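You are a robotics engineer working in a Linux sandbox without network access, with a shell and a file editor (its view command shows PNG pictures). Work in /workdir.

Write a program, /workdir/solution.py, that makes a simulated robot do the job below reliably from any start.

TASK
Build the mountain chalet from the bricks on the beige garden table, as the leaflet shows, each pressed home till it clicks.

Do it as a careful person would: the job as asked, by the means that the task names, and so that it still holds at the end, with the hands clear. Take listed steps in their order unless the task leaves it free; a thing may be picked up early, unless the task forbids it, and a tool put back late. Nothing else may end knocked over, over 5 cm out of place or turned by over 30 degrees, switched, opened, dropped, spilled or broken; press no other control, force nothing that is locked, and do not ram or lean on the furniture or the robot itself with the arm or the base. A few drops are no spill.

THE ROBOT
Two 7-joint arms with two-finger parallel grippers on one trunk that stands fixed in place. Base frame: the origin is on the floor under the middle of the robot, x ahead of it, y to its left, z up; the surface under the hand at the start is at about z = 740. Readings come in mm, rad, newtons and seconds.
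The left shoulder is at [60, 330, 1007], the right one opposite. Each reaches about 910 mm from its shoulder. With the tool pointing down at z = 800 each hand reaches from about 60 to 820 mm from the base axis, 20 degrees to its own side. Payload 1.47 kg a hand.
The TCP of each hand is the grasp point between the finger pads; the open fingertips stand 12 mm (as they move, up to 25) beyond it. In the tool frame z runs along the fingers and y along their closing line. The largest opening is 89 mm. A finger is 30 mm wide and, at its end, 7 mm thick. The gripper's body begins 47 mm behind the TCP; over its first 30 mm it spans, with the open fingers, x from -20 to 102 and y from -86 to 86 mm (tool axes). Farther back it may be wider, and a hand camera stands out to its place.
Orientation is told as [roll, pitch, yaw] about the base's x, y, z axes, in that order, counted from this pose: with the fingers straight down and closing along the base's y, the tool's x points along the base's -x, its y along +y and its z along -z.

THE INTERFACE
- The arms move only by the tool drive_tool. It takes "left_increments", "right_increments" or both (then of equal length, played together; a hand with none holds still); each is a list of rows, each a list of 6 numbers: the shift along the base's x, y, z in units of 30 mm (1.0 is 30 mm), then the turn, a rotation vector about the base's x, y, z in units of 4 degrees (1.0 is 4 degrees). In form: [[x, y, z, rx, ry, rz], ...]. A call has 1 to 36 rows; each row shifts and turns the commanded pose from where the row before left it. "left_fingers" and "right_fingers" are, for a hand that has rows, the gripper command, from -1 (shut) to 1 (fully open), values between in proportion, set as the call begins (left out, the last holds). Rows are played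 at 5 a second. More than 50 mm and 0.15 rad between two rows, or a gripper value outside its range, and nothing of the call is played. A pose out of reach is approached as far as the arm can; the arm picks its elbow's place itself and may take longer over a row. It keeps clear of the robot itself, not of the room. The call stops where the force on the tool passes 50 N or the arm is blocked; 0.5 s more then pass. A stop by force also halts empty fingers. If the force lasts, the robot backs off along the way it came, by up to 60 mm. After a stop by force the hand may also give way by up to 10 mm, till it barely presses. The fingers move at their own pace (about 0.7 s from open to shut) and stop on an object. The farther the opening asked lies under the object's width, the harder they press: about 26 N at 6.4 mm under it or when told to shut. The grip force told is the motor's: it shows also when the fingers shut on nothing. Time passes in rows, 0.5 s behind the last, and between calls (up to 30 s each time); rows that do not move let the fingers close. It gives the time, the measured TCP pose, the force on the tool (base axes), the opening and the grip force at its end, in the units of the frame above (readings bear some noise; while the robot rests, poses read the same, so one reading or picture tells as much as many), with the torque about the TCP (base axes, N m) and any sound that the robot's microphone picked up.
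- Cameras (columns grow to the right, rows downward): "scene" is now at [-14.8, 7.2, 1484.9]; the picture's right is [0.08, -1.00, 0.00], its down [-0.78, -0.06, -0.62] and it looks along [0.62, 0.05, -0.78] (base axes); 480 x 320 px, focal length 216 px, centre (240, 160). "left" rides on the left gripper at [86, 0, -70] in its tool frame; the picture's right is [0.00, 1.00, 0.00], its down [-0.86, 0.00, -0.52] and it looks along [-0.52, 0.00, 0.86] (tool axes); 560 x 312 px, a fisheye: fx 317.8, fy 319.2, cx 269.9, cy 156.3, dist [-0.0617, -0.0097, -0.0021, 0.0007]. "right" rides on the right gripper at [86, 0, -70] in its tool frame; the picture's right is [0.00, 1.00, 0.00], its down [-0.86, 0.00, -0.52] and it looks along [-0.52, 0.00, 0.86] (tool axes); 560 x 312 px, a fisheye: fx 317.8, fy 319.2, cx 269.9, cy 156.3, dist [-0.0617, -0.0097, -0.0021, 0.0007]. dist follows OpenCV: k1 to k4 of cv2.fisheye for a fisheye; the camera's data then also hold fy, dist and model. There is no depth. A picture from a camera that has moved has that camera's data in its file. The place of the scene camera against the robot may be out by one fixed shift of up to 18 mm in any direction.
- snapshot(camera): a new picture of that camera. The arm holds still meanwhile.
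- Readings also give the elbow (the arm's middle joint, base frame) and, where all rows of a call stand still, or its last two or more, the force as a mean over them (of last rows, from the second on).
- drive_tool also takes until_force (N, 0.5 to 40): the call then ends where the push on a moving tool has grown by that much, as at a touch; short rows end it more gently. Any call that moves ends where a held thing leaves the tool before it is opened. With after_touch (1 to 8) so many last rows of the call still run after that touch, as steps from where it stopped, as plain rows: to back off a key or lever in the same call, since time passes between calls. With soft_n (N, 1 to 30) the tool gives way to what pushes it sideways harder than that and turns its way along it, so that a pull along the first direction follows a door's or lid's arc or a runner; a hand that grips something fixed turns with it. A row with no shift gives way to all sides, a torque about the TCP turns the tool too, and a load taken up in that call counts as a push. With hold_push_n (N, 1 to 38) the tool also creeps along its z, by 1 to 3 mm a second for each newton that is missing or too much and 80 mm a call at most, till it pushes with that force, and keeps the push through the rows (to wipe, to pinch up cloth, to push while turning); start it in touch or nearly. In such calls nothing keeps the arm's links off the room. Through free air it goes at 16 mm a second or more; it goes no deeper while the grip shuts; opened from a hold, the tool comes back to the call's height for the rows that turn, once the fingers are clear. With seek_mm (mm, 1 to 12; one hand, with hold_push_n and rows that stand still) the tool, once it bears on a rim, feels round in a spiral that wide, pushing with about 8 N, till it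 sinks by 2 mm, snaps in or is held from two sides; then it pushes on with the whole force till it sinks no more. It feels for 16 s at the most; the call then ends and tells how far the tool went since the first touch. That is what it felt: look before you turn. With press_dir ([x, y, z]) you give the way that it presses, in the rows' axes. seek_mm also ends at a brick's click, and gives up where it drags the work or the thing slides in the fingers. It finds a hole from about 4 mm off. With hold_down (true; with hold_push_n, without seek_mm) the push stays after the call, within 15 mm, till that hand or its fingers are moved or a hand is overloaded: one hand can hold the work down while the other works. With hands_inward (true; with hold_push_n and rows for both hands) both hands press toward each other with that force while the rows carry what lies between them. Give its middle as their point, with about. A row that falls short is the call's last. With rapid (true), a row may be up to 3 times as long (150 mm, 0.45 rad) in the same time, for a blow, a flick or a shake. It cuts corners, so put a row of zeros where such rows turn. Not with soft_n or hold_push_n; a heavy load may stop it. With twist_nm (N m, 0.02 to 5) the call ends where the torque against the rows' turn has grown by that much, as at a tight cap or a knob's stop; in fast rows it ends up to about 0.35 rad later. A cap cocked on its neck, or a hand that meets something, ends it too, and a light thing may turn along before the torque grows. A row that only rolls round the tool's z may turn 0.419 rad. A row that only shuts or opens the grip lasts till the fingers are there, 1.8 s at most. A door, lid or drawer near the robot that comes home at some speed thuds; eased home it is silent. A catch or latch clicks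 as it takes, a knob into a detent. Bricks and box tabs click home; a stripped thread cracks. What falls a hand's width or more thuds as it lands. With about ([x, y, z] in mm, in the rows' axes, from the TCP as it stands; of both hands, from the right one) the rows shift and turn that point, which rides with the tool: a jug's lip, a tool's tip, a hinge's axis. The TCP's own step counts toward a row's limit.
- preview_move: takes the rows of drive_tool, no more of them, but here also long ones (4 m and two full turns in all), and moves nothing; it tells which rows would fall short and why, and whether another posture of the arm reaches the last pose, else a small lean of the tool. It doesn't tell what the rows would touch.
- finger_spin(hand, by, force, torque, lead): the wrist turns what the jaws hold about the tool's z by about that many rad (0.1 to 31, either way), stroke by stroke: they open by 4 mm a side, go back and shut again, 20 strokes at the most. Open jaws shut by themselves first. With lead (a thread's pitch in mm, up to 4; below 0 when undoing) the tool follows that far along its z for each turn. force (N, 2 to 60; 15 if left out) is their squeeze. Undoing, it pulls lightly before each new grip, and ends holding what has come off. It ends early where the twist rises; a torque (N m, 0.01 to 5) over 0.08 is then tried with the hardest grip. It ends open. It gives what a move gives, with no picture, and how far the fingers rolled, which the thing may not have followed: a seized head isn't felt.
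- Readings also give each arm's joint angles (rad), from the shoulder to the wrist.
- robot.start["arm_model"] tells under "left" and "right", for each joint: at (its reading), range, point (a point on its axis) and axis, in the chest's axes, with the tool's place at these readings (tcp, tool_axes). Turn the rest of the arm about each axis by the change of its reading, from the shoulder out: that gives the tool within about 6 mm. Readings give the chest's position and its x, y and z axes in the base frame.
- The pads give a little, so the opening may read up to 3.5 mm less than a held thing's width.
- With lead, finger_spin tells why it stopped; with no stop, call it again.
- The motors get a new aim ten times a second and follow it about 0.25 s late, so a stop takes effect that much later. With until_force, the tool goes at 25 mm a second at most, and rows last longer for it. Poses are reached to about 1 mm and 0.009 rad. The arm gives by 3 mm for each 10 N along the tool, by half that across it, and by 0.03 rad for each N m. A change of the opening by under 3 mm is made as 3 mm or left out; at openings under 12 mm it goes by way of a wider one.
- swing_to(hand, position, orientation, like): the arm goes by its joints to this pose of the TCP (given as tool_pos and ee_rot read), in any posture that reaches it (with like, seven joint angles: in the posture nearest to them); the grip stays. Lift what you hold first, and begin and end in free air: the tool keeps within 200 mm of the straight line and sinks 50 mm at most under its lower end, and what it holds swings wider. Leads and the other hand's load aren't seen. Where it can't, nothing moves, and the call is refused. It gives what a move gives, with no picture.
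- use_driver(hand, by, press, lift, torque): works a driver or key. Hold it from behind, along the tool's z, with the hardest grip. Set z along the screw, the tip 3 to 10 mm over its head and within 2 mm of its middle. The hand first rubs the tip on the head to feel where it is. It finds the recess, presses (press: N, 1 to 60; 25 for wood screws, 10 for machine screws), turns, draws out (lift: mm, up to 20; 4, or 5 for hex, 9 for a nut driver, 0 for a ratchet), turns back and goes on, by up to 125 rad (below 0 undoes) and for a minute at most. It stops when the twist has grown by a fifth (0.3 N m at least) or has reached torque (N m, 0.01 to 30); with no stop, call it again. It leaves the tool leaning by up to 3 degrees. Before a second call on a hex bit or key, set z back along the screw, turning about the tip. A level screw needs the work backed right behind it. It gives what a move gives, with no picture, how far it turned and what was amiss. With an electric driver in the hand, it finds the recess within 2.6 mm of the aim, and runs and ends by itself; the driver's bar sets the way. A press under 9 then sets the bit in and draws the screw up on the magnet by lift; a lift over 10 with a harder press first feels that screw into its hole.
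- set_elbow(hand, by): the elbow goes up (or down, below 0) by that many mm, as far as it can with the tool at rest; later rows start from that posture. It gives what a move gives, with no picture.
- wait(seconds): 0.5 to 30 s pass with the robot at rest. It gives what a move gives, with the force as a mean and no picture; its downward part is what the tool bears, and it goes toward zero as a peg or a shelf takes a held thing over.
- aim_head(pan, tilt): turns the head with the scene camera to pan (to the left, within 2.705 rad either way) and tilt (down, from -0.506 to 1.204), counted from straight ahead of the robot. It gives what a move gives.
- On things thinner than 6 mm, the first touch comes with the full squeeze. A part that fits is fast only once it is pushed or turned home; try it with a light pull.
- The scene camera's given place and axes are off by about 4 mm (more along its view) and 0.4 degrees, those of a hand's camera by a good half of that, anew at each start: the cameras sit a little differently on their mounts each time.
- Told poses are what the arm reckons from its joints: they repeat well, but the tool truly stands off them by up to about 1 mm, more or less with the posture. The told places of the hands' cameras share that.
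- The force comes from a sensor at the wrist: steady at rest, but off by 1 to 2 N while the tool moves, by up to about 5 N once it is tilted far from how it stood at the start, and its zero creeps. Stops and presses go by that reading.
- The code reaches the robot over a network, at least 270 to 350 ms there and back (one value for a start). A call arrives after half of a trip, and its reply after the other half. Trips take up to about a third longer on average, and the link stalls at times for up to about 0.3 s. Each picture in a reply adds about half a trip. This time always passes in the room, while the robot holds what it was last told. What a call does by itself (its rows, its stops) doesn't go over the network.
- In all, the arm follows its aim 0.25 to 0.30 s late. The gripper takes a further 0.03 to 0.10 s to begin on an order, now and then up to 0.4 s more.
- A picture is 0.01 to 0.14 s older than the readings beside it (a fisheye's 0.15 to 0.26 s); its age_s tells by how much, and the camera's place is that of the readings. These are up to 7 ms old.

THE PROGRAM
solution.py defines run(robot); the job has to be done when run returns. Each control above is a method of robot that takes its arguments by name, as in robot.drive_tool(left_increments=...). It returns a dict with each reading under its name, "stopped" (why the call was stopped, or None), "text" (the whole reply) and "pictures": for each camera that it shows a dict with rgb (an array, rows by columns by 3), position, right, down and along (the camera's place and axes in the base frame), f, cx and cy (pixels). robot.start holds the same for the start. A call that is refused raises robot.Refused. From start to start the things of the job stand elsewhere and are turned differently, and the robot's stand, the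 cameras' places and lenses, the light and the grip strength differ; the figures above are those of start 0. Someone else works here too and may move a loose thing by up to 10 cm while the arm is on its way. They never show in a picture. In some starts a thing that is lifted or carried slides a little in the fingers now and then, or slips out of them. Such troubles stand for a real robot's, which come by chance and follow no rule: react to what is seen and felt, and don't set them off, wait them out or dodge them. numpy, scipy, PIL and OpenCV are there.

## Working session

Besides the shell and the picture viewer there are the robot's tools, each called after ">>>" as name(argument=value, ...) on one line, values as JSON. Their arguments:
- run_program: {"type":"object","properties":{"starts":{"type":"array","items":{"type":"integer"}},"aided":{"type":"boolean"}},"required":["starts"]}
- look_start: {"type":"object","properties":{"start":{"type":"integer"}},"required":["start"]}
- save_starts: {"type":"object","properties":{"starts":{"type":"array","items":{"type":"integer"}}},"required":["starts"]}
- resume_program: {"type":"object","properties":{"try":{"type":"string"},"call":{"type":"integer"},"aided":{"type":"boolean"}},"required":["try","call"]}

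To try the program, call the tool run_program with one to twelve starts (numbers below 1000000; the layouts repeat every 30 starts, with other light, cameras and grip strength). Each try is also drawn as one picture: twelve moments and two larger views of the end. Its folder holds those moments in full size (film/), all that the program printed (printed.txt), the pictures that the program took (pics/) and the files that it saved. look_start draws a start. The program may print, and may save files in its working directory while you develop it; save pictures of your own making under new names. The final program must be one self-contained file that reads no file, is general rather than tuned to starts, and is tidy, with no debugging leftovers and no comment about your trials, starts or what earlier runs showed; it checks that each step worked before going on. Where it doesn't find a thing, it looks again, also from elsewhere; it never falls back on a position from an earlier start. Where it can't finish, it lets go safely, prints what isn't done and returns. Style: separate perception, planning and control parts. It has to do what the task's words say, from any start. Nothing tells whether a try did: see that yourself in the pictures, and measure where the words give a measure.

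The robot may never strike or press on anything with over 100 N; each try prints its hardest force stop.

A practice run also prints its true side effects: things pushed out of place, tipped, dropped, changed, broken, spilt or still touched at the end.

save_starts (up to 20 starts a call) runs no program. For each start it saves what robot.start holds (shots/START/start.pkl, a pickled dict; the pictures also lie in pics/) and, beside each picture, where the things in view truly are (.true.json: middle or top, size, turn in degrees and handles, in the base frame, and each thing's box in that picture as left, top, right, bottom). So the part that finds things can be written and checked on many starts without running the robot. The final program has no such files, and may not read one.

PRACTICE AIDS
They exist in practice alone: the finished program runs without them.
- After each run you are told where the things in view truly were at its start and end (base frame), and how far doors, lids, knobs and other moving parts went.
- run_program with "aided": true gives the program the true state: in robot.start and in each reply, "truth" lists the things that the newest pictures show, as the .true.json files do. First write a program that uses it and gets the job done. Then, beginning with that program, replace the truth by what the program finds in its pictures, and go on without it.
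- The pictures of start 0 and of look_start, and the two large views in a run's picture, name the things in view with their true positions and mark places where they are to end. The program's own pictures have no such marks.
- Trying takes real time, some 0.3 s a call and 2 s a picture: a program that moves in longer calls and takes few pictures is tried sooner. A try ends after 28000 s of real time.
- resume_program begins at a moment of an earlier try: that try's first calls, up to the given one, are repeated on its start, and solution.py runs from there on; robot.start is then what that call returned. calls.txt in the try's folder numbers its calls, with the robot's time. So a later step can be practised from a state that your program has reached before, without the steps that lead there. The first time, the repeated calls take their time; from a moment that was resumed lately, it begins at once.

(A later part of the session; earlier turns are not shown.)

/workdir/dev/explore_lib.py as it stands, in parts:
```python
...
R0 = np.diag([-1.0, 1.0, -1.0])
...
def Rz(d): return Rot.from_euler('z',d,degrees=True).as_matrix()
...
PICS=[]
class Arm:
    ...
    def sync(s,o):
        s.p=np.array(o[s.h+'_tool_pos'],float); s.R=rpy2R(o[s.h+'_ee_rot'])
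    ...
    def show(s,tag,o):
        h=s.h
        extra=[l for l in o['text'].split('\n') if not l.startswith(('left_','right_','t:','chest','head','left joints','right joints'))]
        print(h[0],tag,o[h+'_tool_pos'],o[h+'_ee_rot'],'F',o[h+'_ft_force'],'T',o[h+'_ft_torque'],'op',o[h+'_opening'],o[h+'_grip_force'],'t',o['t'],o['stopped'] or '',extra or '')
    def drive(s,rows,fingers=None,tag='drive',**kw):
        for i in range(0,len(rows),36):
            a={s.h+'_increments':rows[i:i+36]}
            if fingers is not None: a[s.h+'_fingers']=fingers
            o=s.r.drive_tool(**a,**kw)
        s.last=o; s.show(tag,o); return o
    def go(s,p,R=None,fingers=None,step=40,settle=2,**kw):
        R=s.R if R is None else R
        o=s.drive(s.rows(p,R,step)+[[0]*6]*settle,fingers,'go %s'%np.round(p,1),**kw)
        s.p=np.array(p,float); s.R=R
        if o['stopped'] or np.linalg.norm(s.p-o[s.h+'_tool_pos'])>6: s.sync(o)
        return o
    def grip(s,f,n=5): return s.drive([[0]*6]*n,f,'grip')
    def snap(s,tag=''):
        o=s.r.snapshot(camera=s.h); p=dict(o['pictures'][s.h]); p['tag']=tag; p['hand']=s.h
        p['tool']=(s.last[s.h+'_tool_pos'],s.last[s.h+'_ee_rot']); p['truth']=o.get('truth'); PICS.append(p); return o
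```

```bash
cd /workdir; head -c 9000 runs/006_start0/printed.txt
```

```text
[{'name': 'green base plate', 'centre': [604.0, -111.0, 745.0], 'size': [128.0, 96.0, 11.0], 'yaw': 97.0, 'tilt': 0, 'foot_top_z': [740.0, 751.0]}, {'name': 'grey two-by-three brick', 'centre': [581.0, 401.0, 752.0], 'size': [48.0, 32.0, 23.0], 'yaw': 31.0, 'tilt': 0, 'foot_top_z': [740.0, 763.0]}]
{'stopped': None, 'text': 'right hand would fall short: row 3, 4, 5, 6, 7, 8, 9 (row 3: joint 7 at its end (1 is at the shoulder); short by 0.0 mm and 0.122 rad; another posture of the arm reaches the last pose)', 'right hand would fall short': 'row 3, 4, 5, 6, 7, 8, 9 (row 3: joint 7 at its end (1 is at the shoulder); short by 0.0 mm and 0.122 rad; another posture of the arm reaches the last pose)', 'truth': [{'name': 'green base plate', 'centre': [604.0, -111.0, 745.0], 'size': [128.0, 96.0, 11.0], 'yaw': 97.0, 'tilt': 0, 'foot_top_z': [740.0, 751.0]}, {'name': 'grey two-by-three brick', 'centre': [581.0, 401.0, 752.0], 'size': [48.0, 32.0, 23.0], 'yaw': 31.0, 'tilt': 0, 'foot_top_z': [740.0, 763.0]}, {'name': 'brown two-by-three brick', 'centre': [450.0, 43.0, 752.0], 'size': [48.0, 32.0, 23.0], 'yaw': -89.0, 'tilt': 0, 'foot_top_z': [740.0, 763.0]}, {'name': 'grey two-by-three brick', 'centre': [525.0, 155.0, 752.0], 'size': [48.0, 32.0, 23.0], 'yaw': 139.0, 'tilt': 0, 'foot_top_z': [740.0, 763.0]}, {'name': 'white two-by-three brick', 'centre': [555.0, 476.0, 752.0], 'size': [48.0, 32.0, 23.0], 'yaw': -164.0, 'tilt': 0, 'foot_top_z': [740.0, 763.0]}, {'name': 'blue two-by-three brick', 'centre': [451.0, -311.0, 752.0], 'size': [48.0, 32.0, 23.0], 'yaw': 43.0, 'tilt': 0, 'foot_top_z': [740.0, 763.0]}, {'name': 'white two-by-three brick', 'centre': [676.0, 196.0, 752.0], 'size': [48.0, 32.0, 23.0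], 'yaw': -126.0, 'tilt': 0, 'foot_top_z': [740.0, 763.0]}, {'name': 'brown two-by-three brick', 'centre': [692.0, 304.0, 752.0], 'size': [48.0, 32.0, 23.0], 'yaw': 30.0, 'tilt': 0, 'foot_top_z': [740.0, 763.0]}, {'name': 'brown two-by-three brick', 'centre': [441.0, -239.0, 752.0], 'size': [48.0, 32.0, 23.0], 'yaw': 164.0, 'tilt': 0, 'foot_top_z': [740.0, 763.0]}, {'name': 'red two-by-three sloped brick', 'centre': [725.0, -265.0, 752.0], 'size': [32.0, 48.0, 23.0], 'yaw': 173.0, 'tilt': 0, 'foot_top_z': [740.0, 763.0]}, {'name': 'red two-by-three sloped brick', 'centre': [628.0, 330.0, 752.0], 'size': [32.0, 48.0, 23.0], 'yaw': -166.0, 'tilt': 0, 'foot_top_z': [740.0, 763.0]}, {'name': 'yellow two-by-three brick', 'centre': [456.0, -146.0, 752.0], 'size': [48.0, 32.0, 23.0], 'yaw': 154.0, 'tilt': 0, 'foot_top_z': [740.0, 763.0]}, {'name': 'red two-by-three sloped brick', 'centre': [472.0, 289.0, 752.0], 'size': [32.0, 48.0, 23.0], 'yaw': -69.0, 'tilt': 0, 'foot_top_z': [740.0, 763.0]}, {'name': 'red two-by-three sloped brick', 'centre': [809.0, 322.0, 752.0], 'size': [32.0, 48.0, 23.0], 'yaw': -143.0, 'tilt': 0, 'foot_top_z': [740.0, 763.0]}, {'name': 'red two-by-three sloped brick', 'centre': [544.0, 51.0, 752.0], 'size': [32.0, 48.0, 23.0], 'yaw': 79.0, 'tilt': 0, 'foot_top_z': [740.0, 763.0]}, {'name': 'red two-by-three sloped brick', 'centre': [633.0, 109.0, 752.0], 'size': [32.0, 48.0, 23.0], 'yaw': 158.0, 'tilt': 0, 'foot_top_z': [740.0, 763.0]}], 'pictures': {}}
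{'stopped': None, 'text': 'every row is in reach', 'every row is in reach': '', 'truth': [{'name': 'green base plate', 'centre': [604.0, -111.0, 745.0], 'size': [128.0, 96.0, 11.0], 'yaw': 97.0, 'tilt': 0, 'foot_top_z': [740.0, 751.0]}, {'name': 'grey two-by-three brick', 'centre': [581.0, 401.0, 752.0], 'size': [48.0, 32.0, 23.0], 'yaw': 31.0, 'tilt': 0, 'foot_top_z': [740.0, 763.0]}, {'name': 'brown two-by-three brick', 'centre': [450.0, 43.0, 752.0], 'size': [48.0, 32.0, 23.0], 'yaw': -89.0, 'tilt': 0, 'foot_top_z': [740.0, 763.0]}, {'name': 'grey two-by-three brick', 'centre': [525.0, 155.0, 752.0], 'size': [48.0, 32.0, 23.0], 'yaw': 139.0, 'tilt': 0, 'foot_top_z': [740.0, 763.0]}, {'name': 'white two-by-three brick', 'centre': [555.0, 476.0, 752.0], 'size': [48.0, 32.0, 23.0], 'yaw': -164.0, 'tilt': 0, 'foot_top_z': [740.0, 763.0]}, {'name': 'blue two-by-three brick', 'centre': [451.0, -311.0, 752.0], 'size': [48.0, 32.0, 23.0], 'yaw': 43.0, 'tilt': 0, 'foot_top_z': [740.0, 763.0]}, {'name': 'white two-by-three brick', 'centre': [676.0, 196.0, 752.0], 'size': [48.0, 32.0, 23.0], 'yaw': -126.0, 'tilt': 0, 'foot_top_z': [740.0, 763.0]}, {'name': 'brown two-by-three brick', 'centre': [692.0, 304.0, 752.0], 'size': [48.0, 32.0, 23.0], 'yaw': 30.0, 'tilt': 0, 'foot_top_z': [740.0, 763.0]}, {'name': 'brown two-by-three brick', 'centre': [441.0, -239.0, 752.0], 'size': [48.0, 32.0, 23.0], 'yaw': 164.0, 'tilt': 0, 'foot_top_z': [740.0, 763.0]}, {'name': 'red two-by-three sloped brick', 'centre': [725.0, -265.0, 752.0], 'size': [32.0, 48.0, 23.0], 'yaw': 173.0, 'tilt': 0, 'foot_top_z': [740.0, 763.0]}, {'name': 'red two-by-three sloped brick', 'centre': [628.0, 330.0, 752.0], 'size': [32.0, 48.0, 23.0], 'yaw': -166.0, 'tilt': 0, 'foot_top_z': [740.0, 763.0]}, {'name': 'yellow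 two-by-three brick', 'centre': [456.0, -146.0, 752.0], 'size': [48.0, 32.0, 23.0], 'yaw': 154.0, 'tilt': 0, 'foot_top_z': [740.0, 763.0]}, {'name': 'red two-by-three sloped brick', 'centre': [472.0, 289.0, 752.0], 'size': [32.0, 48.0, 23.0], 'yaw': -69.0, 'tilt': 0, 'foot_top_z': [740.0, 763.0]}, {'name': 'red two-by-three sloped brick', 'centre': [809.0, 322.0, 752.0], 'size': [32.0, 48.0, 23.0], 'yaw': -143.0, 'tilt': 0, 'foot_top_z': [740.0, 763.0]}, {'name': 'red two-by-three sloped brick', 'centre': [544.0, 51.0, 752.0], 'size': [32.0, 48.0, 23.0], 'yaw': 79.0, 'tilt': 0, 'foot_top_z': [740.0, 763.0]}, {'name': 'red two-by-three sloped brick', 'centre': [633.0, 109.0, 752.0], 'size': [32.0, 48.0, 23.0], 'yaw': 158.0, 'tilt': 0, 'foot_top_z': [740.0, 763.0]}], 'pictures': {}}
{'stopped': None, 'text': 'right hand would fall short: row 7, 8, 9 (row 7: the arm is stretched; short by 10.0 mm and 0.0 rad; no clear posture reaches the last pose from here)', 'right hand would fall short': 'row 7, 8, 9 (row 7: the arm is stretched; short by 10.0 mm and 0.0 rad; no clear posture reaches the last pose from here)', 'truth': [{'name': 'green base plate', 'centre': [604.0, -111.0, 745.0], 'size': [128.0, 96.0, 11.0], 'yaw': 97.0, 'tilt': 0, 'foot_top_z': [740.0, 751.0]}, {'name': 'grey two-by-three brick', 'centre': [581.0, 401.0, 752.0], 'size': [48.0, 32.0, 23.0], 'yaw': 31.0, 'tilt': 0, 'foot_top_z': [740.0, 763.0]}, {'name': 'brown two-by-three brick', 'centre': [450.0, 43.0, 752.0], 'size': [48.0, 32.0, 23.0], 'yaw': -89.0, 'tilt': 0, 'foot_top_z': [740.0, 763.0]}, {'name': 'grey two-by-three brick', 'centre': [525.0, 155.0, 752.0], 'size': [48.0, 32.0, 23.0], 'yaw': 139.0, 'tilt': 0, 'foot_top_z': [740.0, 763.0]}, {'name': 'white two-by-three brick', 'centre': [555.0, 476.0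, 752.0], 'size': [48.0, 32.0, 23.0], 'yaw': -164.0, 'tilt': 0, 'foot_top_z': [740.0, 763.0]}, {'name': 'blue two-by-three brick', 'centre': [451.0, -311.0, 752.0], 'size': [48.0, 32.0, 23.0], 'yaw': 43.0, 'tilt': 0, 'foot_top_z': [740.0, 763.0]}, {'name': 'white two-by-three brick', 'centre': [676.0, 196.0, 752.0], 'size': [48.0, 32.0, 23.0], 'yaw': -126.0, 'tilt': 0, 'foot_top_z': [740.0, 763.0]}, {'name': 'brown two-by-three brick', 'centre': [692.0, 304.0, 752.0], 'size': [48.0, 32.0, 23.0], 'yaw': 30.0, 'tilt': 0, 'foot_top_z': [740.0, 763.0]}, {'name': 'brown two-by-three brick', 'centre': [441.0, -239.0, 752.0], 'size': [48.0, 32.0, 23.0], 'yaw': 164.0, 'tilt': 0, 'foot_top_z': [740.0, 763.0]}, {'name': 'red two-by-three sloped brick', 'centre': [725.0, -265.0, 752.0], 'size': [32.0, 48.0, 23.0], 'yaw': 173.0, 'tilt': 0, 'foot_top_z': [740.0, 763.0]}, {'name': 'red two-by-three sloped brick', 'centre': [628.0, 330.0, 752.0], 'size': [32.0, 48.0, 23.0], 'yaw': -166.0, 'tilt': 0, 'foot_top_z': [740.0, 763.0]}, {'name': 'yellow two-by-three brick', 'centre': [456.0, -146.0, 752.0], 'size': [48.0, 32.0, 23.0], 'yaw': 154.0, 'tilt': 0, 'foot_top_z': [740.0, 763.0]}, {'name': 'red two-by-three sloped brick', 'centre': [472.0, 289.0, 752.0], 'size': [32.0, 48.0, 23.0], 'yaw': -69.0, 'tilt': 0, 'foot_top_z': [740.0, 763.0]}, {'name': 'red two-by-three sloped brick', 'centre': [809.0, 322.0, 752.0], 'size': [32.0, 48.0, 23.0], 'yaw': -143.0, 'tilt': 0, 'foot_top_z': [740.0, 763.0]}, {'name': 'red two-by-three sloped brick', 'centre': [544.0, 51.0, 752.0], 'size': [32.0, 48.0, 23.0], 'yaw': 79.0, 'tilt': 0, 'foot_top_z': [740.0, 763.0]}, {'name': 'red two-by-three sloped brick', 'centre': [633.0, 109.0, 752.0], 'size': [32.0, 48.0, 23.0], 'yaw': 158.0, 'tilt': 0, 'foot_top_z':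 [740.0, 763.0]}], 'pictures': {}}
r go [ 420 -239  880] [419.5, -238.8, 879.9] [0.0, 0.0, 0.0] F [-0.2, 0.1, -0.3] T [-0.02, -0.03, 0.0] op 62.0 0.1 t 3.2  
dict_keys(['stopped', 'text', 't', 'left_tool_pos', 'left_ee_rot', 'left_ft_force', 'left_mean force', 'left_ft_torque', 'left_opening', 'left_grip_force', 'left_joint angles', 'left_elbow', 'right_tool_pos', 'right
```

```bash
cd /workdir; grep -v "'truth': \[{" runs/006_start0/printed.txt | cut -c1-600 | sed -n 2,45p; grep -o "'text': '[^']*'" runs/006_start0/printed.txt
```

```text
r go [ 420 -239  880] [419.5, -238.8, 879.9] [0.0, 0.0, 0.0] F [-0.2, 0.1, -0.3] T [-0.02, -0.03, 0.0] op 62.0 0.1 t 3.2  
dict_keys(['stopped', 'text', 't', 'left_tool_pos', 'left_ee_rot', 'left_ft_force', 'left_mean force', 'left_ft_torque', 'left_opening', 'left_grip_force', 'left_joint angles', 'left_elbow', 'right_tool_pos', 'right_ee_rot', 'right_ft_force', 'right_mean force', 'right_ft_torque', 'right_opening', 'right_grip_force', 'right_joint angles', 'right_elbow', "right joints allow a turn about the tool's z of", 'chest position', 'chest axes', 'head pan, tilt', 'truth', 'pictures'])
t: 3.2
left_tool_pos: [538.9, 315.0, 1017.1]
left_ee_rot: [0.0, -0.002, 0.002]
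left_ft_force: [0.2, 0.1, 0.0]
left_mean force: [0.18, 0.16, 0.06]
left_ft_torque: [-0.02, 0.03, 0.0]
left_opening: 88.8
left_grip_force: 0.0
left_joint angles: [1.798, -0.668, -1.4, 1.85, -0.663, 1.456, -2.608]
left_elbow: [149.8, 488.8, 1241.9]
right_tool_pos: [419.5, -238.8, 879.9]
right_ee_rot: [0.0, 0.0, 0.0]
right_ft_force: [-0.2, 0.1, -0.3]
right_mean force: [0.08, -0.04, -0.39]
right_ft_torque: [-0.02, -0.03, 0.0]
right_opening: 62.0
right_grip_force: 0.1
right_joint angles: [1.309, -0.398, -1.042, 2.51, -0.443, 0.892, -2.546]
right_elbow: [81.0, -428.0, 1287.1]
right joints allow a turn about the tool's z of: [5.934, -0.873]
chest position: [0.0, -0.1, 1006.9]
chest axes: [[1.0, 0.0, 0.0], [0.0, 1.0, 0.0], [0.0, 0.0, 1.0]]
head pan, tilt: [0.082, 0.901]
r grip [419.7, -238.7, 880.0] [0.0, 0.0, 0.0] F [0.0, 0.0, 0.0] T [0.01, -0.01, 0.0] op 62.0 0.0 t 4.5  
r grip [419.6, -238.7, 880.0] [0.0, 0.0, 0.0] F [-0.2, 0.0, 0.0] T [0.0, -0.04, 0.0] op 62.0 0.0 t 5.7  
{'stopped': None, 'text': 'taken', 'taken': ''}
r go [ 520 -300  800] [519.8, -299.8, 799.6] [-0.002, 0.003, 0.0] F [0.0, 0.1, 0.1] T [-0.02, -0.01, 0.0] op 48.0 0.0 t 9.1  
r drive [520.0, -299.3, 763.6] [-0.002, 0.003, 0.0] F [-0.4, -0.2, 0.5] T [0.01, -0.06, 0.0] op 48.0 0.0 t 12.8 stopped in row 14 (right hand): the force on the tool changed by as much as was asked; the commanded pose now lies on the row's line, as far along as the tool got ["stopped in row 14 (right hand): the force on the tool changed by as much as was asked; the commanded pose now lies on the row's line, as far along as the tool got"]
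t: 12.8
left_tool_pos: [538.9, 315.2, 1017.2]
left_ee_rot: [0.0, -0.002, 0.002]
left_ft_force: [0.0, 0.1, 0.6]
left_ft_torque: [-0.02, 0.0, 0.0]
left_opening: 88.8
left_grip_force: 0.0
left_joint angles: [1.798, -0.67, -1.4, 1.85, -0.663, 1.456, -2.608]
left_elbow: [149.8, 488.8, 1241.9]
right_tool_pos: [520.0, -299.3, 763.6]
right_ee_rot: [-0.002, 0.003, 0.0]
right_ft_force: [-0.4, -0.2, 0.5]
right_ft_torque: [0.01, -0.06, 0.0]
right_opening: 48.0
'text': 'right hand would fall short: row 3, 4, 5, 6, 7, 8, 9 (row 3: joint 7 at its end (1 is at the shoulder); short by 0.0 mm and 0.122 rad; another posture of the arm reaches the last pose)'
'text': 'every row is in reach'
'text': 'right hand would fall short: row 7, 8, 9 (row 7: the arm is stretched; short by 10.0 mm and 0.0 rad; no clear posture reaches the last pose from here)'
'text': 'taken'
'text': 'right hand would fall short: row 3, 4, 5, 6, 7, 8, 9 (row 3: joint 2, 7 at its end (1 is at the shoulder); short by 0.0 mm and 0.384 rad; another posture of the arm reaches the last pose)'
'text': 'every row is in reach'
```

```bash
cd /workdir; python3 - <<'EOF'
import re
s=open('dev/explore_lib.py').read()
s=s.replace("o['stopped'] or '',extra or '')","[e[:170] for e in extra] or '')")
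s+='''
def tr(o,name,near):
    T=[t for t in o['truth'] if name in t['name']]
    if not T: return None
    t=min(T,key=lambda t:np.linalg.norm(np.array(t['centre'][:2])-near[:2])); return t['centre'],t['yaw'],t['tilt'],t['foot_top_z']
'''
open('dev/explore_lib.py','w').write(s)
EOF
cat dev/explore_lib.py > solution.py; cat >> solution.py <<'EOF'
def run(robot):
    A=Arm(robot,'right')
    u=np.array([np.cos(np.radians(97)),np.sin(np.radians(97))]); v=np.array([u[1],-u[0]]); C=np.array([604,-111.])+8*v
    A.go([441,-239,850],Rz(-106)@R0,fingers=0.4); A.snap('pre')
    A.go([441,-239,770.6],step=20); A.snap('down')
    A.grip(-1); A.snap('grip')
    A.go([441,-239,850],step=20); A.snap('lift')
    A.go([*C,850],Rz(-83)@R0); A.snap('over')
    A.go([*C,795],step=20); o=A.snap('hover'); print(tr(o,'brown',C),tr(o,'plate',C))
    o=A.drive([[0,0,-1.5/30,0,0,0]]*20,until_force=4); A.sync(o)
    o=A.snap('touch'); print(tr(o,'brown',C),tr(o,'plate',C))
    for i in range(14):
        o=A.drive([[0,0,-1/30,0,0,0]]+[[0]*6]*2)
        if o['stopped'] or 'click' in o['text']: break
    A.sync(o)
    o=A.snap('pressed'); print(tr(o,'brown',C),tr(o,'plate',C))
    A.grip(0.4)
    A.go([*C,850],step=20); o=A.snap('after'); print(tr(o,'brown',C),tr(o,'plate',C))
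    pickle.dump(PICS,open('pics.pkl','wb'))
EOF
```

```text
(no output)
```

>>> run_program(starts=[0], aided=true)

```text
start 0: the program ran to its end; ended at 44 s after 29 calls; force stops 0; side effects: none; picture: runs/007_start0/film.png
truly, at the start (base frame, mm): green base plate middle [604.0, -111.0, 745.0], turned 97.0 degrees; grey two-by-three brick middle [581.0, 401.0, 752.0], turned 31.0 degrees; brown two-by-three brick middle [450.0, 43.0, 752.0], turned -89.0 degrees; grey two-by-three brick middle [525.0, 155.0, 752.0], turned 139.0 degrees; white two-by-three brick middle [555.0, 476.0, 752.0], turned -164.0 degrees; blue two-by-three brick middle [451.0, -311.0, 752.0], turned 43.0 degrees; white two-by-three brick middle [676.0, 196.0, 752.0], turned -126.0 degrees; brown two-by-three brick middle [692.0, 304.0, 752.0], turned 30.0 degrees; brown two-by-three brick middle [441.0, -239.0, 752.0], turned 164.0 degrees; red two-by-three sloped brick middle [725.0, -265.0, 752.0], turned 173.0 degrees; red two-by-three sloped brick middle [628.0, 330.0, 752.0], turned -166.0 degrees; yellow two-by-three brick middle [456.0, -146.0, 752.0], turned 154.0 degrees; red two-by-three sloped brick middle [472.0, 289.0, 752.0], turned -69.0 degrees; red two-by-three sloped brick middle [809.0, 322.0, 752.0], turned -143.0 degrees; red two-by-three sloped brick middle [544.0, 51.0, 752.0], turned 79.0 degrees; red two-by-three sloped brick middle [633.0, 109.0, 752.0], turned 158.0 degrees
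truly, at the end (base frame, mm): green base plate middle [606.0, -111.0, 745.0], turned 97.0 degrees; grey two-by-three brick middle [581.0, 401.0, 752.0], turned 31.0 degrees; brown two-by-three brick middle [450.0, 43.0, 752.0], turned -89.0 degrees; grey two-by-three brick middle [525.0, 155.0, 752.0], turned 139.0 degrees; white two-by-three brick middle [555.0, 476.0, 752.0], turned -164.0 degrees; blue two-by-three brick middle [451.0, -311.0, 752.0], turned 43.0 degrees; white two-by-three brick middle [676.0, 196.0, 752.0], turned -126.0 degrees; brown two-by-three brick middle [692.0, 304.0, 752.0], turned 30.0 degrees; brown two-by-three brick middle [614.0, -110.0, 758.0], turned -173.0 degrees; red two-by-three sloped brick middle [725.0, -265.0, 752.0], turned 173.0 degrees; red two-by-three sloped brick middle [628.0, 330.0, 752.0], turned -166.0 degrees; yellow two-by-three brick middle [456.0, -146.0, 752.0], turned 154.0 degrees; red two-by-three sloped brick middle [472.0, 289.0, 752.0], turned -69.0 degrees; red two-by-three sloped brick middle [809.0, 322.0, 752.0], turned -143.0 degrees; red two-by-three sloped brick middle [544.0, 51.0, 752.0], turned 79.0 degrees; red two-by-three sloped brick middle [633.0, 109.0, 752.0], turned 158.0 degrees
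1.9 -110.   850. ] [612.2, -110.4, 850.0] [-0.004, 0.0, -1.447] F [0.2, 0.2, -0.2] T [-0.03, 0.02, 0.0] op 47.5 25.8 t 15.3 
r go [ 611.9 -110.   795. ] [612.2, -110.0, 795.4] [-0.004, 0.0, -1.448] F [0.3, 0.2, -0.3] T [-0.03, 0.04, 0.0] op 47.5 25.7 t 17.8 
([612.0, -110.0, 776.0], -173.0, 0, [764.0, 788.0]) ([604.0, -111.0, 745.0], 97.0, 0, [740.0, 751.0])
r drive [612.4, -110.1, 780.8] [-0.004, 0.0, -1.448] F [-0.2, -0.1, 0.0] T [-0.01, -0.09, -0.01] op 47.5 25.9 t 21.7 ["stopped in row 13 (right hand): the force on the tool changed by as much as was asked; the commanded pose now lies on the row's line, as far along as the tool got"]
([612.0, -110.0, 761.0], -173.0, 0, [749.0, 773.0]) ([604.0, -111.0, 745.0], 97.0, 0, [740.0, 751.0])
r drive [612.5, -109.9, 780.8] [-0.004, 0.0, -1.448] F [-0.7, 0.0, 2.4] T [-0.01, -0.02, -0.01] op 47.5 25.4 t 23.7 
r drive [612.6, -109.9, 780.8] [-0.004, 0.0, -1.448] F [-1.7, -0.3, 4.0] T [-0.03, -0.07, 0.0] op 47.5 25.8 t 25.2 
r drive [612.7, -109.9, 780.7] [-0.004, 0.0, -1.448] F [-2.2, -0.6, 5.8] T [-0.01, -0.01, 0.0] op 47.5 25.3 t 26.7 
r drive [613.1, -109.9, 780.6] [-0.004, 0.001, -1.448] F [-2.6, -0.7, 7.5] T [0.0, 0.0, 0.01] op 47.5 25.4 t 28.2 
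r drive [613.2, -109.9, 780.5] [-0.002, 0.001, -1.448] F [-2.3, -0.6, 8.5] T [-0.04, 0.02, 0.01] op 47.5 25.9 t 29.7 
r drive [613.2, -109.9, 780.4] [-0.002, 0.001, -1.448] F [-3.3, -0.9, 10.1] T [-0.03, 0.02, 0.0] op 47.5 26.3 t 31.1 
r drive [613.3, -109.8, 780.3] [-0.002, 0.001, -1.448] F [-4.0, -1.2, 11.8] T [-0.04, 0.06, 0.01] op 47.5 25.7 t 32.6 
r drive [613.3, -109.8, 780.3] [-0.002, 0.001, -1.448] F [-3.8, -1.1, 12.2] T [-0.06, 0.08, 0.0] op 47.5 25.7 t 34.1 
r drive [613.7, -109.5, 780.4] [-0.002, 0.001, -1.448] F [-4.5, -1.4, 13.4] T [0.0, 0.04, 0.01] op 47.5 25.6 t 35.6 
r drive [614.2, -109.4, 780.2] [0.0, 0.003, -1.448] F [-4.0, -0.2, 14.8] T [0.0, 0.06, -0.01] op 47.5 25.5 t 37.0 
r drive [614.2, -109.4, 777.8] [0.002, 0.003, -1.448] F [-2.8, 0.5, 12.5] T [-0.03, 0.09, -0.02] op 47.5 25.6 t 38.5 ['heard: click']
([614.0, -109.0, 758.0], -173.0, 0, [747.0, 770.0]) ([606.0, -110.0, 745.0], 97.0, 0, [740.0, 751.0])
r grip [614.1, -109.9, 777.9] [0.002, 0.003, -1.448] F [-0.3, 0.2, 0.1] T [-0.04, -0.05, 0.0] op 62.5 0.1 t 41.6 
r go [ 611.9 -110.   850. ] [609.8, -111.2, 842.4] [0.002, 0.003, -1.448] F [0.0, 0.0, -0.3] T [0.01, 0.0, 0.0] op 62.5 0.1 t 43.7 
([614.0, -110.0, 758.0], -173.0, 0, [747.0, 770.0]) ([606.0, -111.0, 745.0], 97.0, 0, [740.0, 751.0])
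```

```bash
cd /workdir; cat > dev/mont.py <<'EOF'
import sys,pickle,numpy as np,cv2
def mont(ims,cols,path,scale=1):
    ims=[cv2.resize(i,None,fx=scale,fy=scale,interpolation=cv2.INTER_CUBIC) if scale!=1 else i for i in ims]
    h=max(i.shape[0] for i in ims);w=max(i.shape[1] for i in ims)
    rows=(len(ims)+cols-1)//cols;W=np.zeros((rows*h,cols*w,3),np.uint8)
    for k,i in enumerate(ims): W[(k//cols)*h:(k//cols)*h+i.shape[0],(k%cols)*w:(k%cols)*w+i.shape[1]]=i
    cv2.imwrite(path,W)
if __name__=='__main__':
    P=pickle.load(open(sys.argv[1],'rb'))
    if len(sys.argv)>4: P=[P[int(i)] for i in sys.argv[4].split(',')]
    ims=[]
    for p in P:
        i=np.ascontiguousarray(p['rgb'][::-1,::-1,::-1]);cv2.putText(i,str(p.get('tag','')),(5,305),0,0.5,(0,255,255),1);ims.append(i)
    mont(ims,int(sys.argv[2]),'v/m.png',float(sys.argv[3]))
EOF
python3 dev/mont.py runs/007_start0/pics.pkl 3 1.15; head -c 1500 runs/007_start0/printed.txt
```

```text
r go [ 441 -239  850] [440.9, -239.0, 850.1] [0.003, 0.0, -1.848] F [-0.3, 0.1, -0.3] T [-0.01, -0.05, 0.0] op 62.0 0.1 t 4.3 
r go [ 441.  -239.   770.6] [441.1, -239.5, 770.8] [0.003, 0.0, -1.848] F [0.0, 0.0, 0.1] T [0.01, -0.01, 0.0] op 62.0 0.0 t 6.9 
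r grip [441.2, -239.4, 771.1] [0.003, 0.0, -1.848] F [-0.3, 0.2, 0.3] T [-0.02, -0.04, 0.0] op 47.5 25.7 t 9.8 
r go [ 441 -239  850] [442.1, -239.6, 850.5] [-0.002, 0.0, -1.848] F [-0.1, 0.4, 0.0] T [-0.06, -0.02, 0.0] op 47.5 25.0 t 12.4 
r go [ 611.9 -110.   850. ] [612.2, -110.4, 850.0] [-0.004, 0.0, -1.447] F [0.2, 0.2, -0.2] T [-0.03, 0.02, 0.0] op 47.5 25.8 t 15.3 
r go [ 611.9 -110.   795. ] [612.2, -110.0, 795.4] [-0.004, 0.0, -1.448] F [0.3, 0.2, -0.3] T [-0.03, 0.04, 0.0] op 47.5 25.7 t 17.8 
([612.0, -110.0, 776.0], -173.0, 0, [764.0, 788.0]) ([604.0, -111.0, 745.0], 97.0, 0, [740.0, 751.0])
r drive [612.4, -110.1, 780.8] [-0.004, 0.0, -1.448] F [-0.2, -0.1, 0.0] T [-0.01, -0.09, -0.01] op 47.5 25.9 t 21.7 ["stopped in row 13 (right hand): the force on the tool changed by as much as was asked; the commanded pose now lies on the row's line, as far along as the tool got"]
([612.0, -110.0, 761.0], -173.0, 0, [749.0, 773.0]) ([604.0, -111.0, 745.0], 97.0, 0, [740.0, 751.0])
r drive [612.5, -109.9, 780.8] [-0.004, 0.0, -1.448] F [-0.7, 0.0, 2.4] T [-0.01, -0.02, -0.01] op 47.5 25.4 t 23.7 
r drive [612.6, -109.9, 780.8] [-0.004, 0.0, -1.448] F [-1.7, -0.3, 4.0] T [-0.03, -0.07, 0.0] op 47.5 25.8 t 25.2 
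r drive [612.
```

View /workdir/v/m.png

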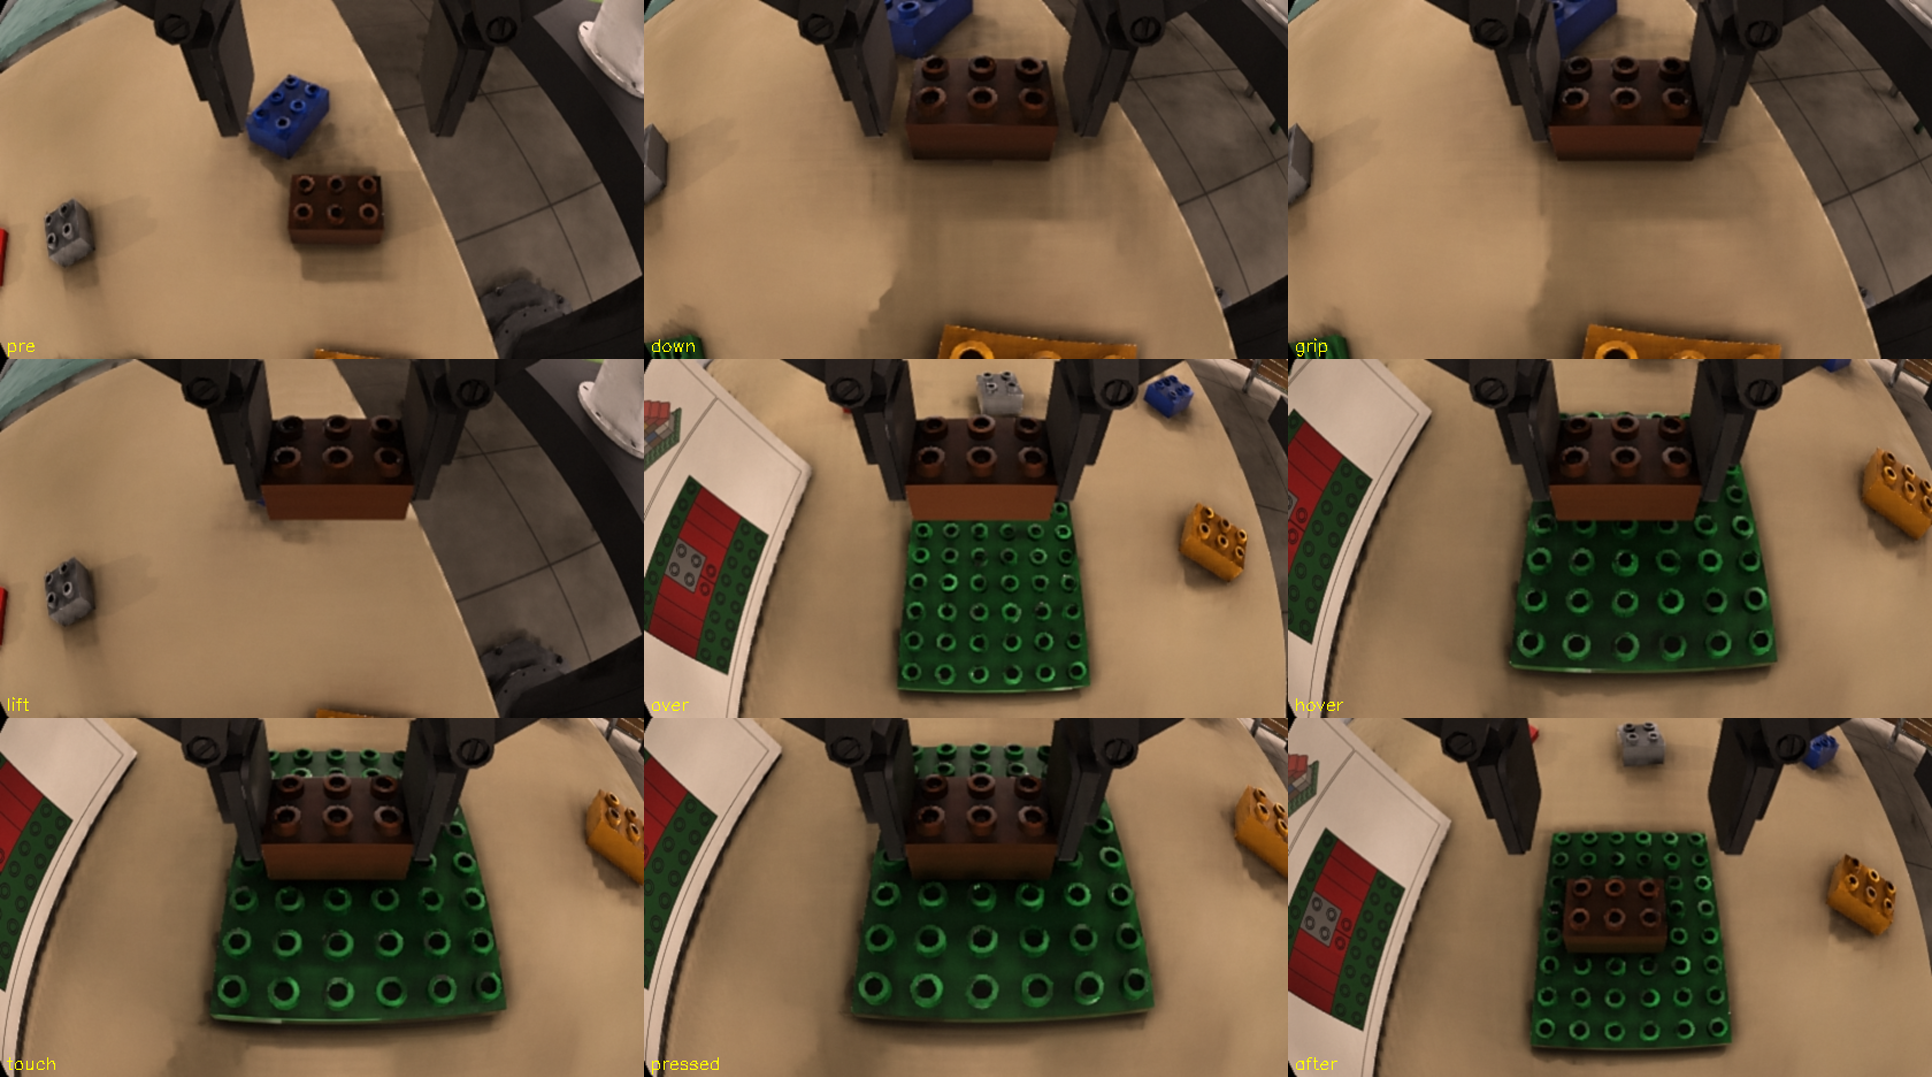

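```bash
cd /workdir; sed -i 's/e\[:170\] for e in extra/(e[:22] if e.startswith("stopped in") and "as was asked" in e else e[:200]) for e in extra/' dev/explore_lib.py; cat runs/007_start0/calls.txt | head -14; cat dev/explore_lib.py > solution.py; cat >> solution.py <<'EOF'
def run(robot):
    A=Arm(robot,'right')
    u=np.array([np.cos(np.radians(97)),np.sin(np.radians(97))]); v=np.array([u[1],-u[0]]); C=np.array([604,-111.])+8*v
    A.p=np.array([*C,795.]);A.R=Rz(-83)@R0
    for du,dv in [(0,0),(.6,0),(1.2,0),(1.8,0),(2.5,0),(-.6,0),(-1.2,0),(-1.8,0),(-2.5,0),(0,.6),(0,1.2),(0,1.8),(0,2.5),(0,-.6),(0,-1.2),(0,-1.8),(0,-2.5)]:
        print('----',du,dv)
        A.go([*(C+du*u+dv*v),785],settle=1)
        o=A.drive([[0,0,-1/30,0,0,0]]*12,until_force=2.5); A.sync(o)
        o=A.drive([[0,0,4/30,0,0,0]]); A.sync(o)
        print(tr(o,'plate',C))
    A.go([*(C+2.5*u+1.5*v),785],settle=1)
    o=A.drive([[0,0,-1/30,0,0,0]]*12,until_force=2.5); A.sync(o)
    o=A.drive([[0]*6]*10,hold_push_n=25,seek_mm=5); print(o['text'][-400:]); A.sync(o)
    o=A.snap('pressed'); print(tr(o,'brown',C),tr(o,'plate',C))
    A.drive([[0]*6]*3)
    A.grip(0.4)
    A.go([*C,850],step=20); o=A.snap('after'); print(tr(o,'brown',C),tr(o,'plate',C))
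EOF
```

```text
1 4.3 s drive_tool
2 4.7 s snapshot
3 6.9 s drive_tool
4 7.3 s snapshot
5 9.8 s drive_tool
6 10.1 s snapshot
7 12.4 s drive_tool
8 12.7 s snapshot
9 15.3 s drive_tool
10 15.7 s snapshot
11 17.8 s drive_tool
12 18.1 s snapshot
13 21.7 s drive_tool
14 22.1 s snapshot
```

>>> resume_program(try="007_start0", call=11, aided=true)

```text
start 0: the program ran to its end; ended at 125 s after 59 calls; force stops 0; side effects: none; picture: runs/008_start0/film.png
truly, at the start (base frame, mm): green base plate middle [604.0, -111.0, 745.0], turned 97.0 degrees; grey two-by-three brick middle [581.0, 401.0, 752.0], turned 31.0 degrees; brown two-by-three brick middle [450.0, 43.0, 752.0], turned -89.0 degrees; grey two-by-three brick middle [525.0, 155.0, 752.0], turned 139.0 degrees; white two-by-three brick middle [555.0, 476.0, 752.0], turned -164.0 degrees; blue two-by-three brick middle [451.0, -311.0, 752.0], turned 43.0 degrees; white two-by-three brick middle [676.0, 196.0, 752.0], turned -126.0 degrees; brown two-by-three brick middle [692.0, 304.0, 752.0], turned 30.0 degrees; brown two-by-three brick middle [441.0, -239.0, 752.0], turned 164.0 degrees; red two-by-three sloped brick middle [725.0, -265.0, 752.0], turned 173.0 degrees; red two-by-three sloped brick middle [628.0, 330.0, 752.0], turned -166.0 degrees; yellow two-by-three brick middle [456.0, -146.0, 752.0], turned 154.0 degrees; red two-by-three sloped brick middle [472.0, 289.0, 752.0], turned -69.0 degrees; red two-by-three sloped brick middle [809.0, 322.0, 752.0], turned -143.0 degrees; red two-by-three sloped brick middle [544.0, 51.0, 752.0], turned 79.0 degrees; red two-by-three sloped brick middle [633.0, 109.0, 752.0], turned 158.0 degrees
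truly, at the end (base frame, mm): green base plate middle [610.0, -111.0, 745.0], turned 97.0 degrees; grey two-by-three brick middle [581.0, 401.0, 752.0], turned 31.0 degrees; brown two-by-three brick middle [450.0, 43.0, 752.0], turned -89.0 degrees; grey two-by-three brick middle [525.0, 155.0, 752.0], turned 139.0 degrees; white two-by-three brick middle [555.0, 476.0, 752.0], turned -164.0 degrees; blue two-by-three brick middle [451.0, -311.0, 752.0], turned 43.0 degrees; white two-by-three brick middle [676.0, 196.0, 752.0], turned -126.0 degrees; brown two-by-three brick middle [692.0, 304.0, 752.0], turned 30.0 degrees; brown two-by-three brick middle [618.0, -110.0, 761.0], turned -173.0 degrees; red two-by-three sloped brick middle [725.0, -265.0, 752.0], turned 173.0 degrees; red two-by-three sloped brick middle [628.0, 330.0, 752.0], turned -166.0 degrees; yellow two-by-three brick middle [456.0, -146.0, 752.0], turned 154.0 degrees; red two-by-three sloped brick middle [472.0, 289.0, 752.0], turned -69.0 degrees; red two-by-three sloped brick middle [809.0, 322.0, 752.0], turned -143.0 degrees; red two-by-three sloped brick middle [544.0, 51.0, 752.0], turned 79.0 degrees; red two-by-three sloped brick middle [633.0, 109.0, 752.0], turned 158.0 degrees
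ive [610.5, -109.9, 784.9] [-0.004, 0.0, -1.449] F [0.3, -0.2, -0.9] T [0.04, 0.05, 0.01] op 47.5 25.7 t 87.2 
([602.0, -111.0, 749.0], 97.0, 0, [744.0, 755.0])
---- 0 -1.8
r go [ 610.2 -110.2  785. ] [610.4, -109.9, 784.7] [-0.004, 0.0, -1.449] F [-0.1, 0.0, -0.7] T [-0.01, -0.02, 0.01] op 47.5 25.6 t 88.5 
r drive [610.5, -109.9, 780.6] [-0.004, 0.0, -1.449] F [0.1, 0.0, 0.1] T [-0.02, 0.03, 0.01] op 47.5 26.1 t 90.8 ['stopped in row 7 (righ']
r drive [610.4, -109.9, 784.8] [-0.004, 0.0, -1.449] F [-0.3, -0.1, -0.7] T [0.01, -0.04, 0.01] op 47.5 26.0 t 91.8 
([602.0, -111.0, 749.0], 97.0, 0, [744.0, 755.0])
---- 0 -2.5
r go [ 609.5 -110.3  785. ] [609.7, -111.1, 784.4] [-0.004, 0.0, -1.449] F [0.0, 0.0, -0.7] T [0.0, -0.01, 0.01] op 47.5 25.7 t 93.1 
r drive [609.9, -111.0, 780.8] [-0.004, 0.0, -1.449] F [-0.2, 0.0, 0.1] T [-0.01, 0.0, 0.01] op 47.5 26.2 t 95.4 ['stopped in row 7 (righ']
r drive [609.4, -111.0, 785.1] [-0.004, 0.0, -1.449] F [-0.1, -0.2, -0.8] T [0.03, -0.02, 0.0] op 47.5 25.8 t 96.5 
([602.0, -112.0, 750.0], 97.0, 0, [744.0, 755.0])
r go [ 613.1 -107.4  785. ] [613.5, -106.9, 784.2] [-0.005, 0.0, -1.449] F [-0.2, 0.1, -0.3] T [-0.01, -0.05, 0.01] op 47.5 25.7 t 97.8 
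r drive [613.5, -107.0, 780.8] [-0.004, 0.0, -1.449] F [-0.3, 0.2, 0.0] T [-0.05, -0.06, 0.0] op 47.5 25.8 t 100.0 ['stopped in row 7 (righ']
r drive [618.5, -109.9, 780.1] [0.002, 0.005, -1.447] F [0.0, 1.9, 8.2] T [0.14, -0.03, 0.0] op 47.5 25.5 t 117.6 ['the right tool went since the first touch: [4.7, -3.1, -0.5]']
ht_grip_force: 25.5
right_joint angles: [0.759, 0.726, -0.469, 1.651, 0.412, 0.862, -1.574]
right_elbow: [242.9, -188.9, 1195.0]
right joints allow a turn about the tool's z of: [4.887, -2.269]
the right tool went since the first touch: [4.7, -3.1, -0.5]
chest position: [-0.1, -0.0, 1006.9]
chest axes: [[1.0, 0.0, 0.0001], [0.0, 1.0, -0.0001], [-0.0001, 0.0001, 1.0]]
head pan, tilt: [0.082, 0.901]
([619.0, -110.0, 761.0], -173.0, 0, [749.0, 772.0]) ([611.0, -111.0, 745.0], 97.0, 0, [740.0, 751.0])
r drive [618.4, -110.2, 780.1] [0.003, 0.005, -1.447] F [-0.6, 1.8, 8.7] T [0.03, 0.09, 0.0] op 47.5 26.0 t 119.6 
r grip [618.1, -110.4, 780.1] [0.002, 0.005, -1.447] F [0.2, -0.2, -0.4] T [0.03, 0.03, 0.01] op 62.5 0.1 t 122.1 
r go [ 611.9 -110.   850. ] [609.9, -112.6, 844.5] [0.003, 0.005, -1.447] F [-0.1, -0.3, -0.5] T [0.05, -0.03, 0.01] op 62.5 0.1 t 124.2 
([618.0, -110.0, 761.0], -173.0, 0, [749.0, 772.0]) ([610.0, -111.0, 745.0], 97.0, 0, [740.0, 751.0])
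```

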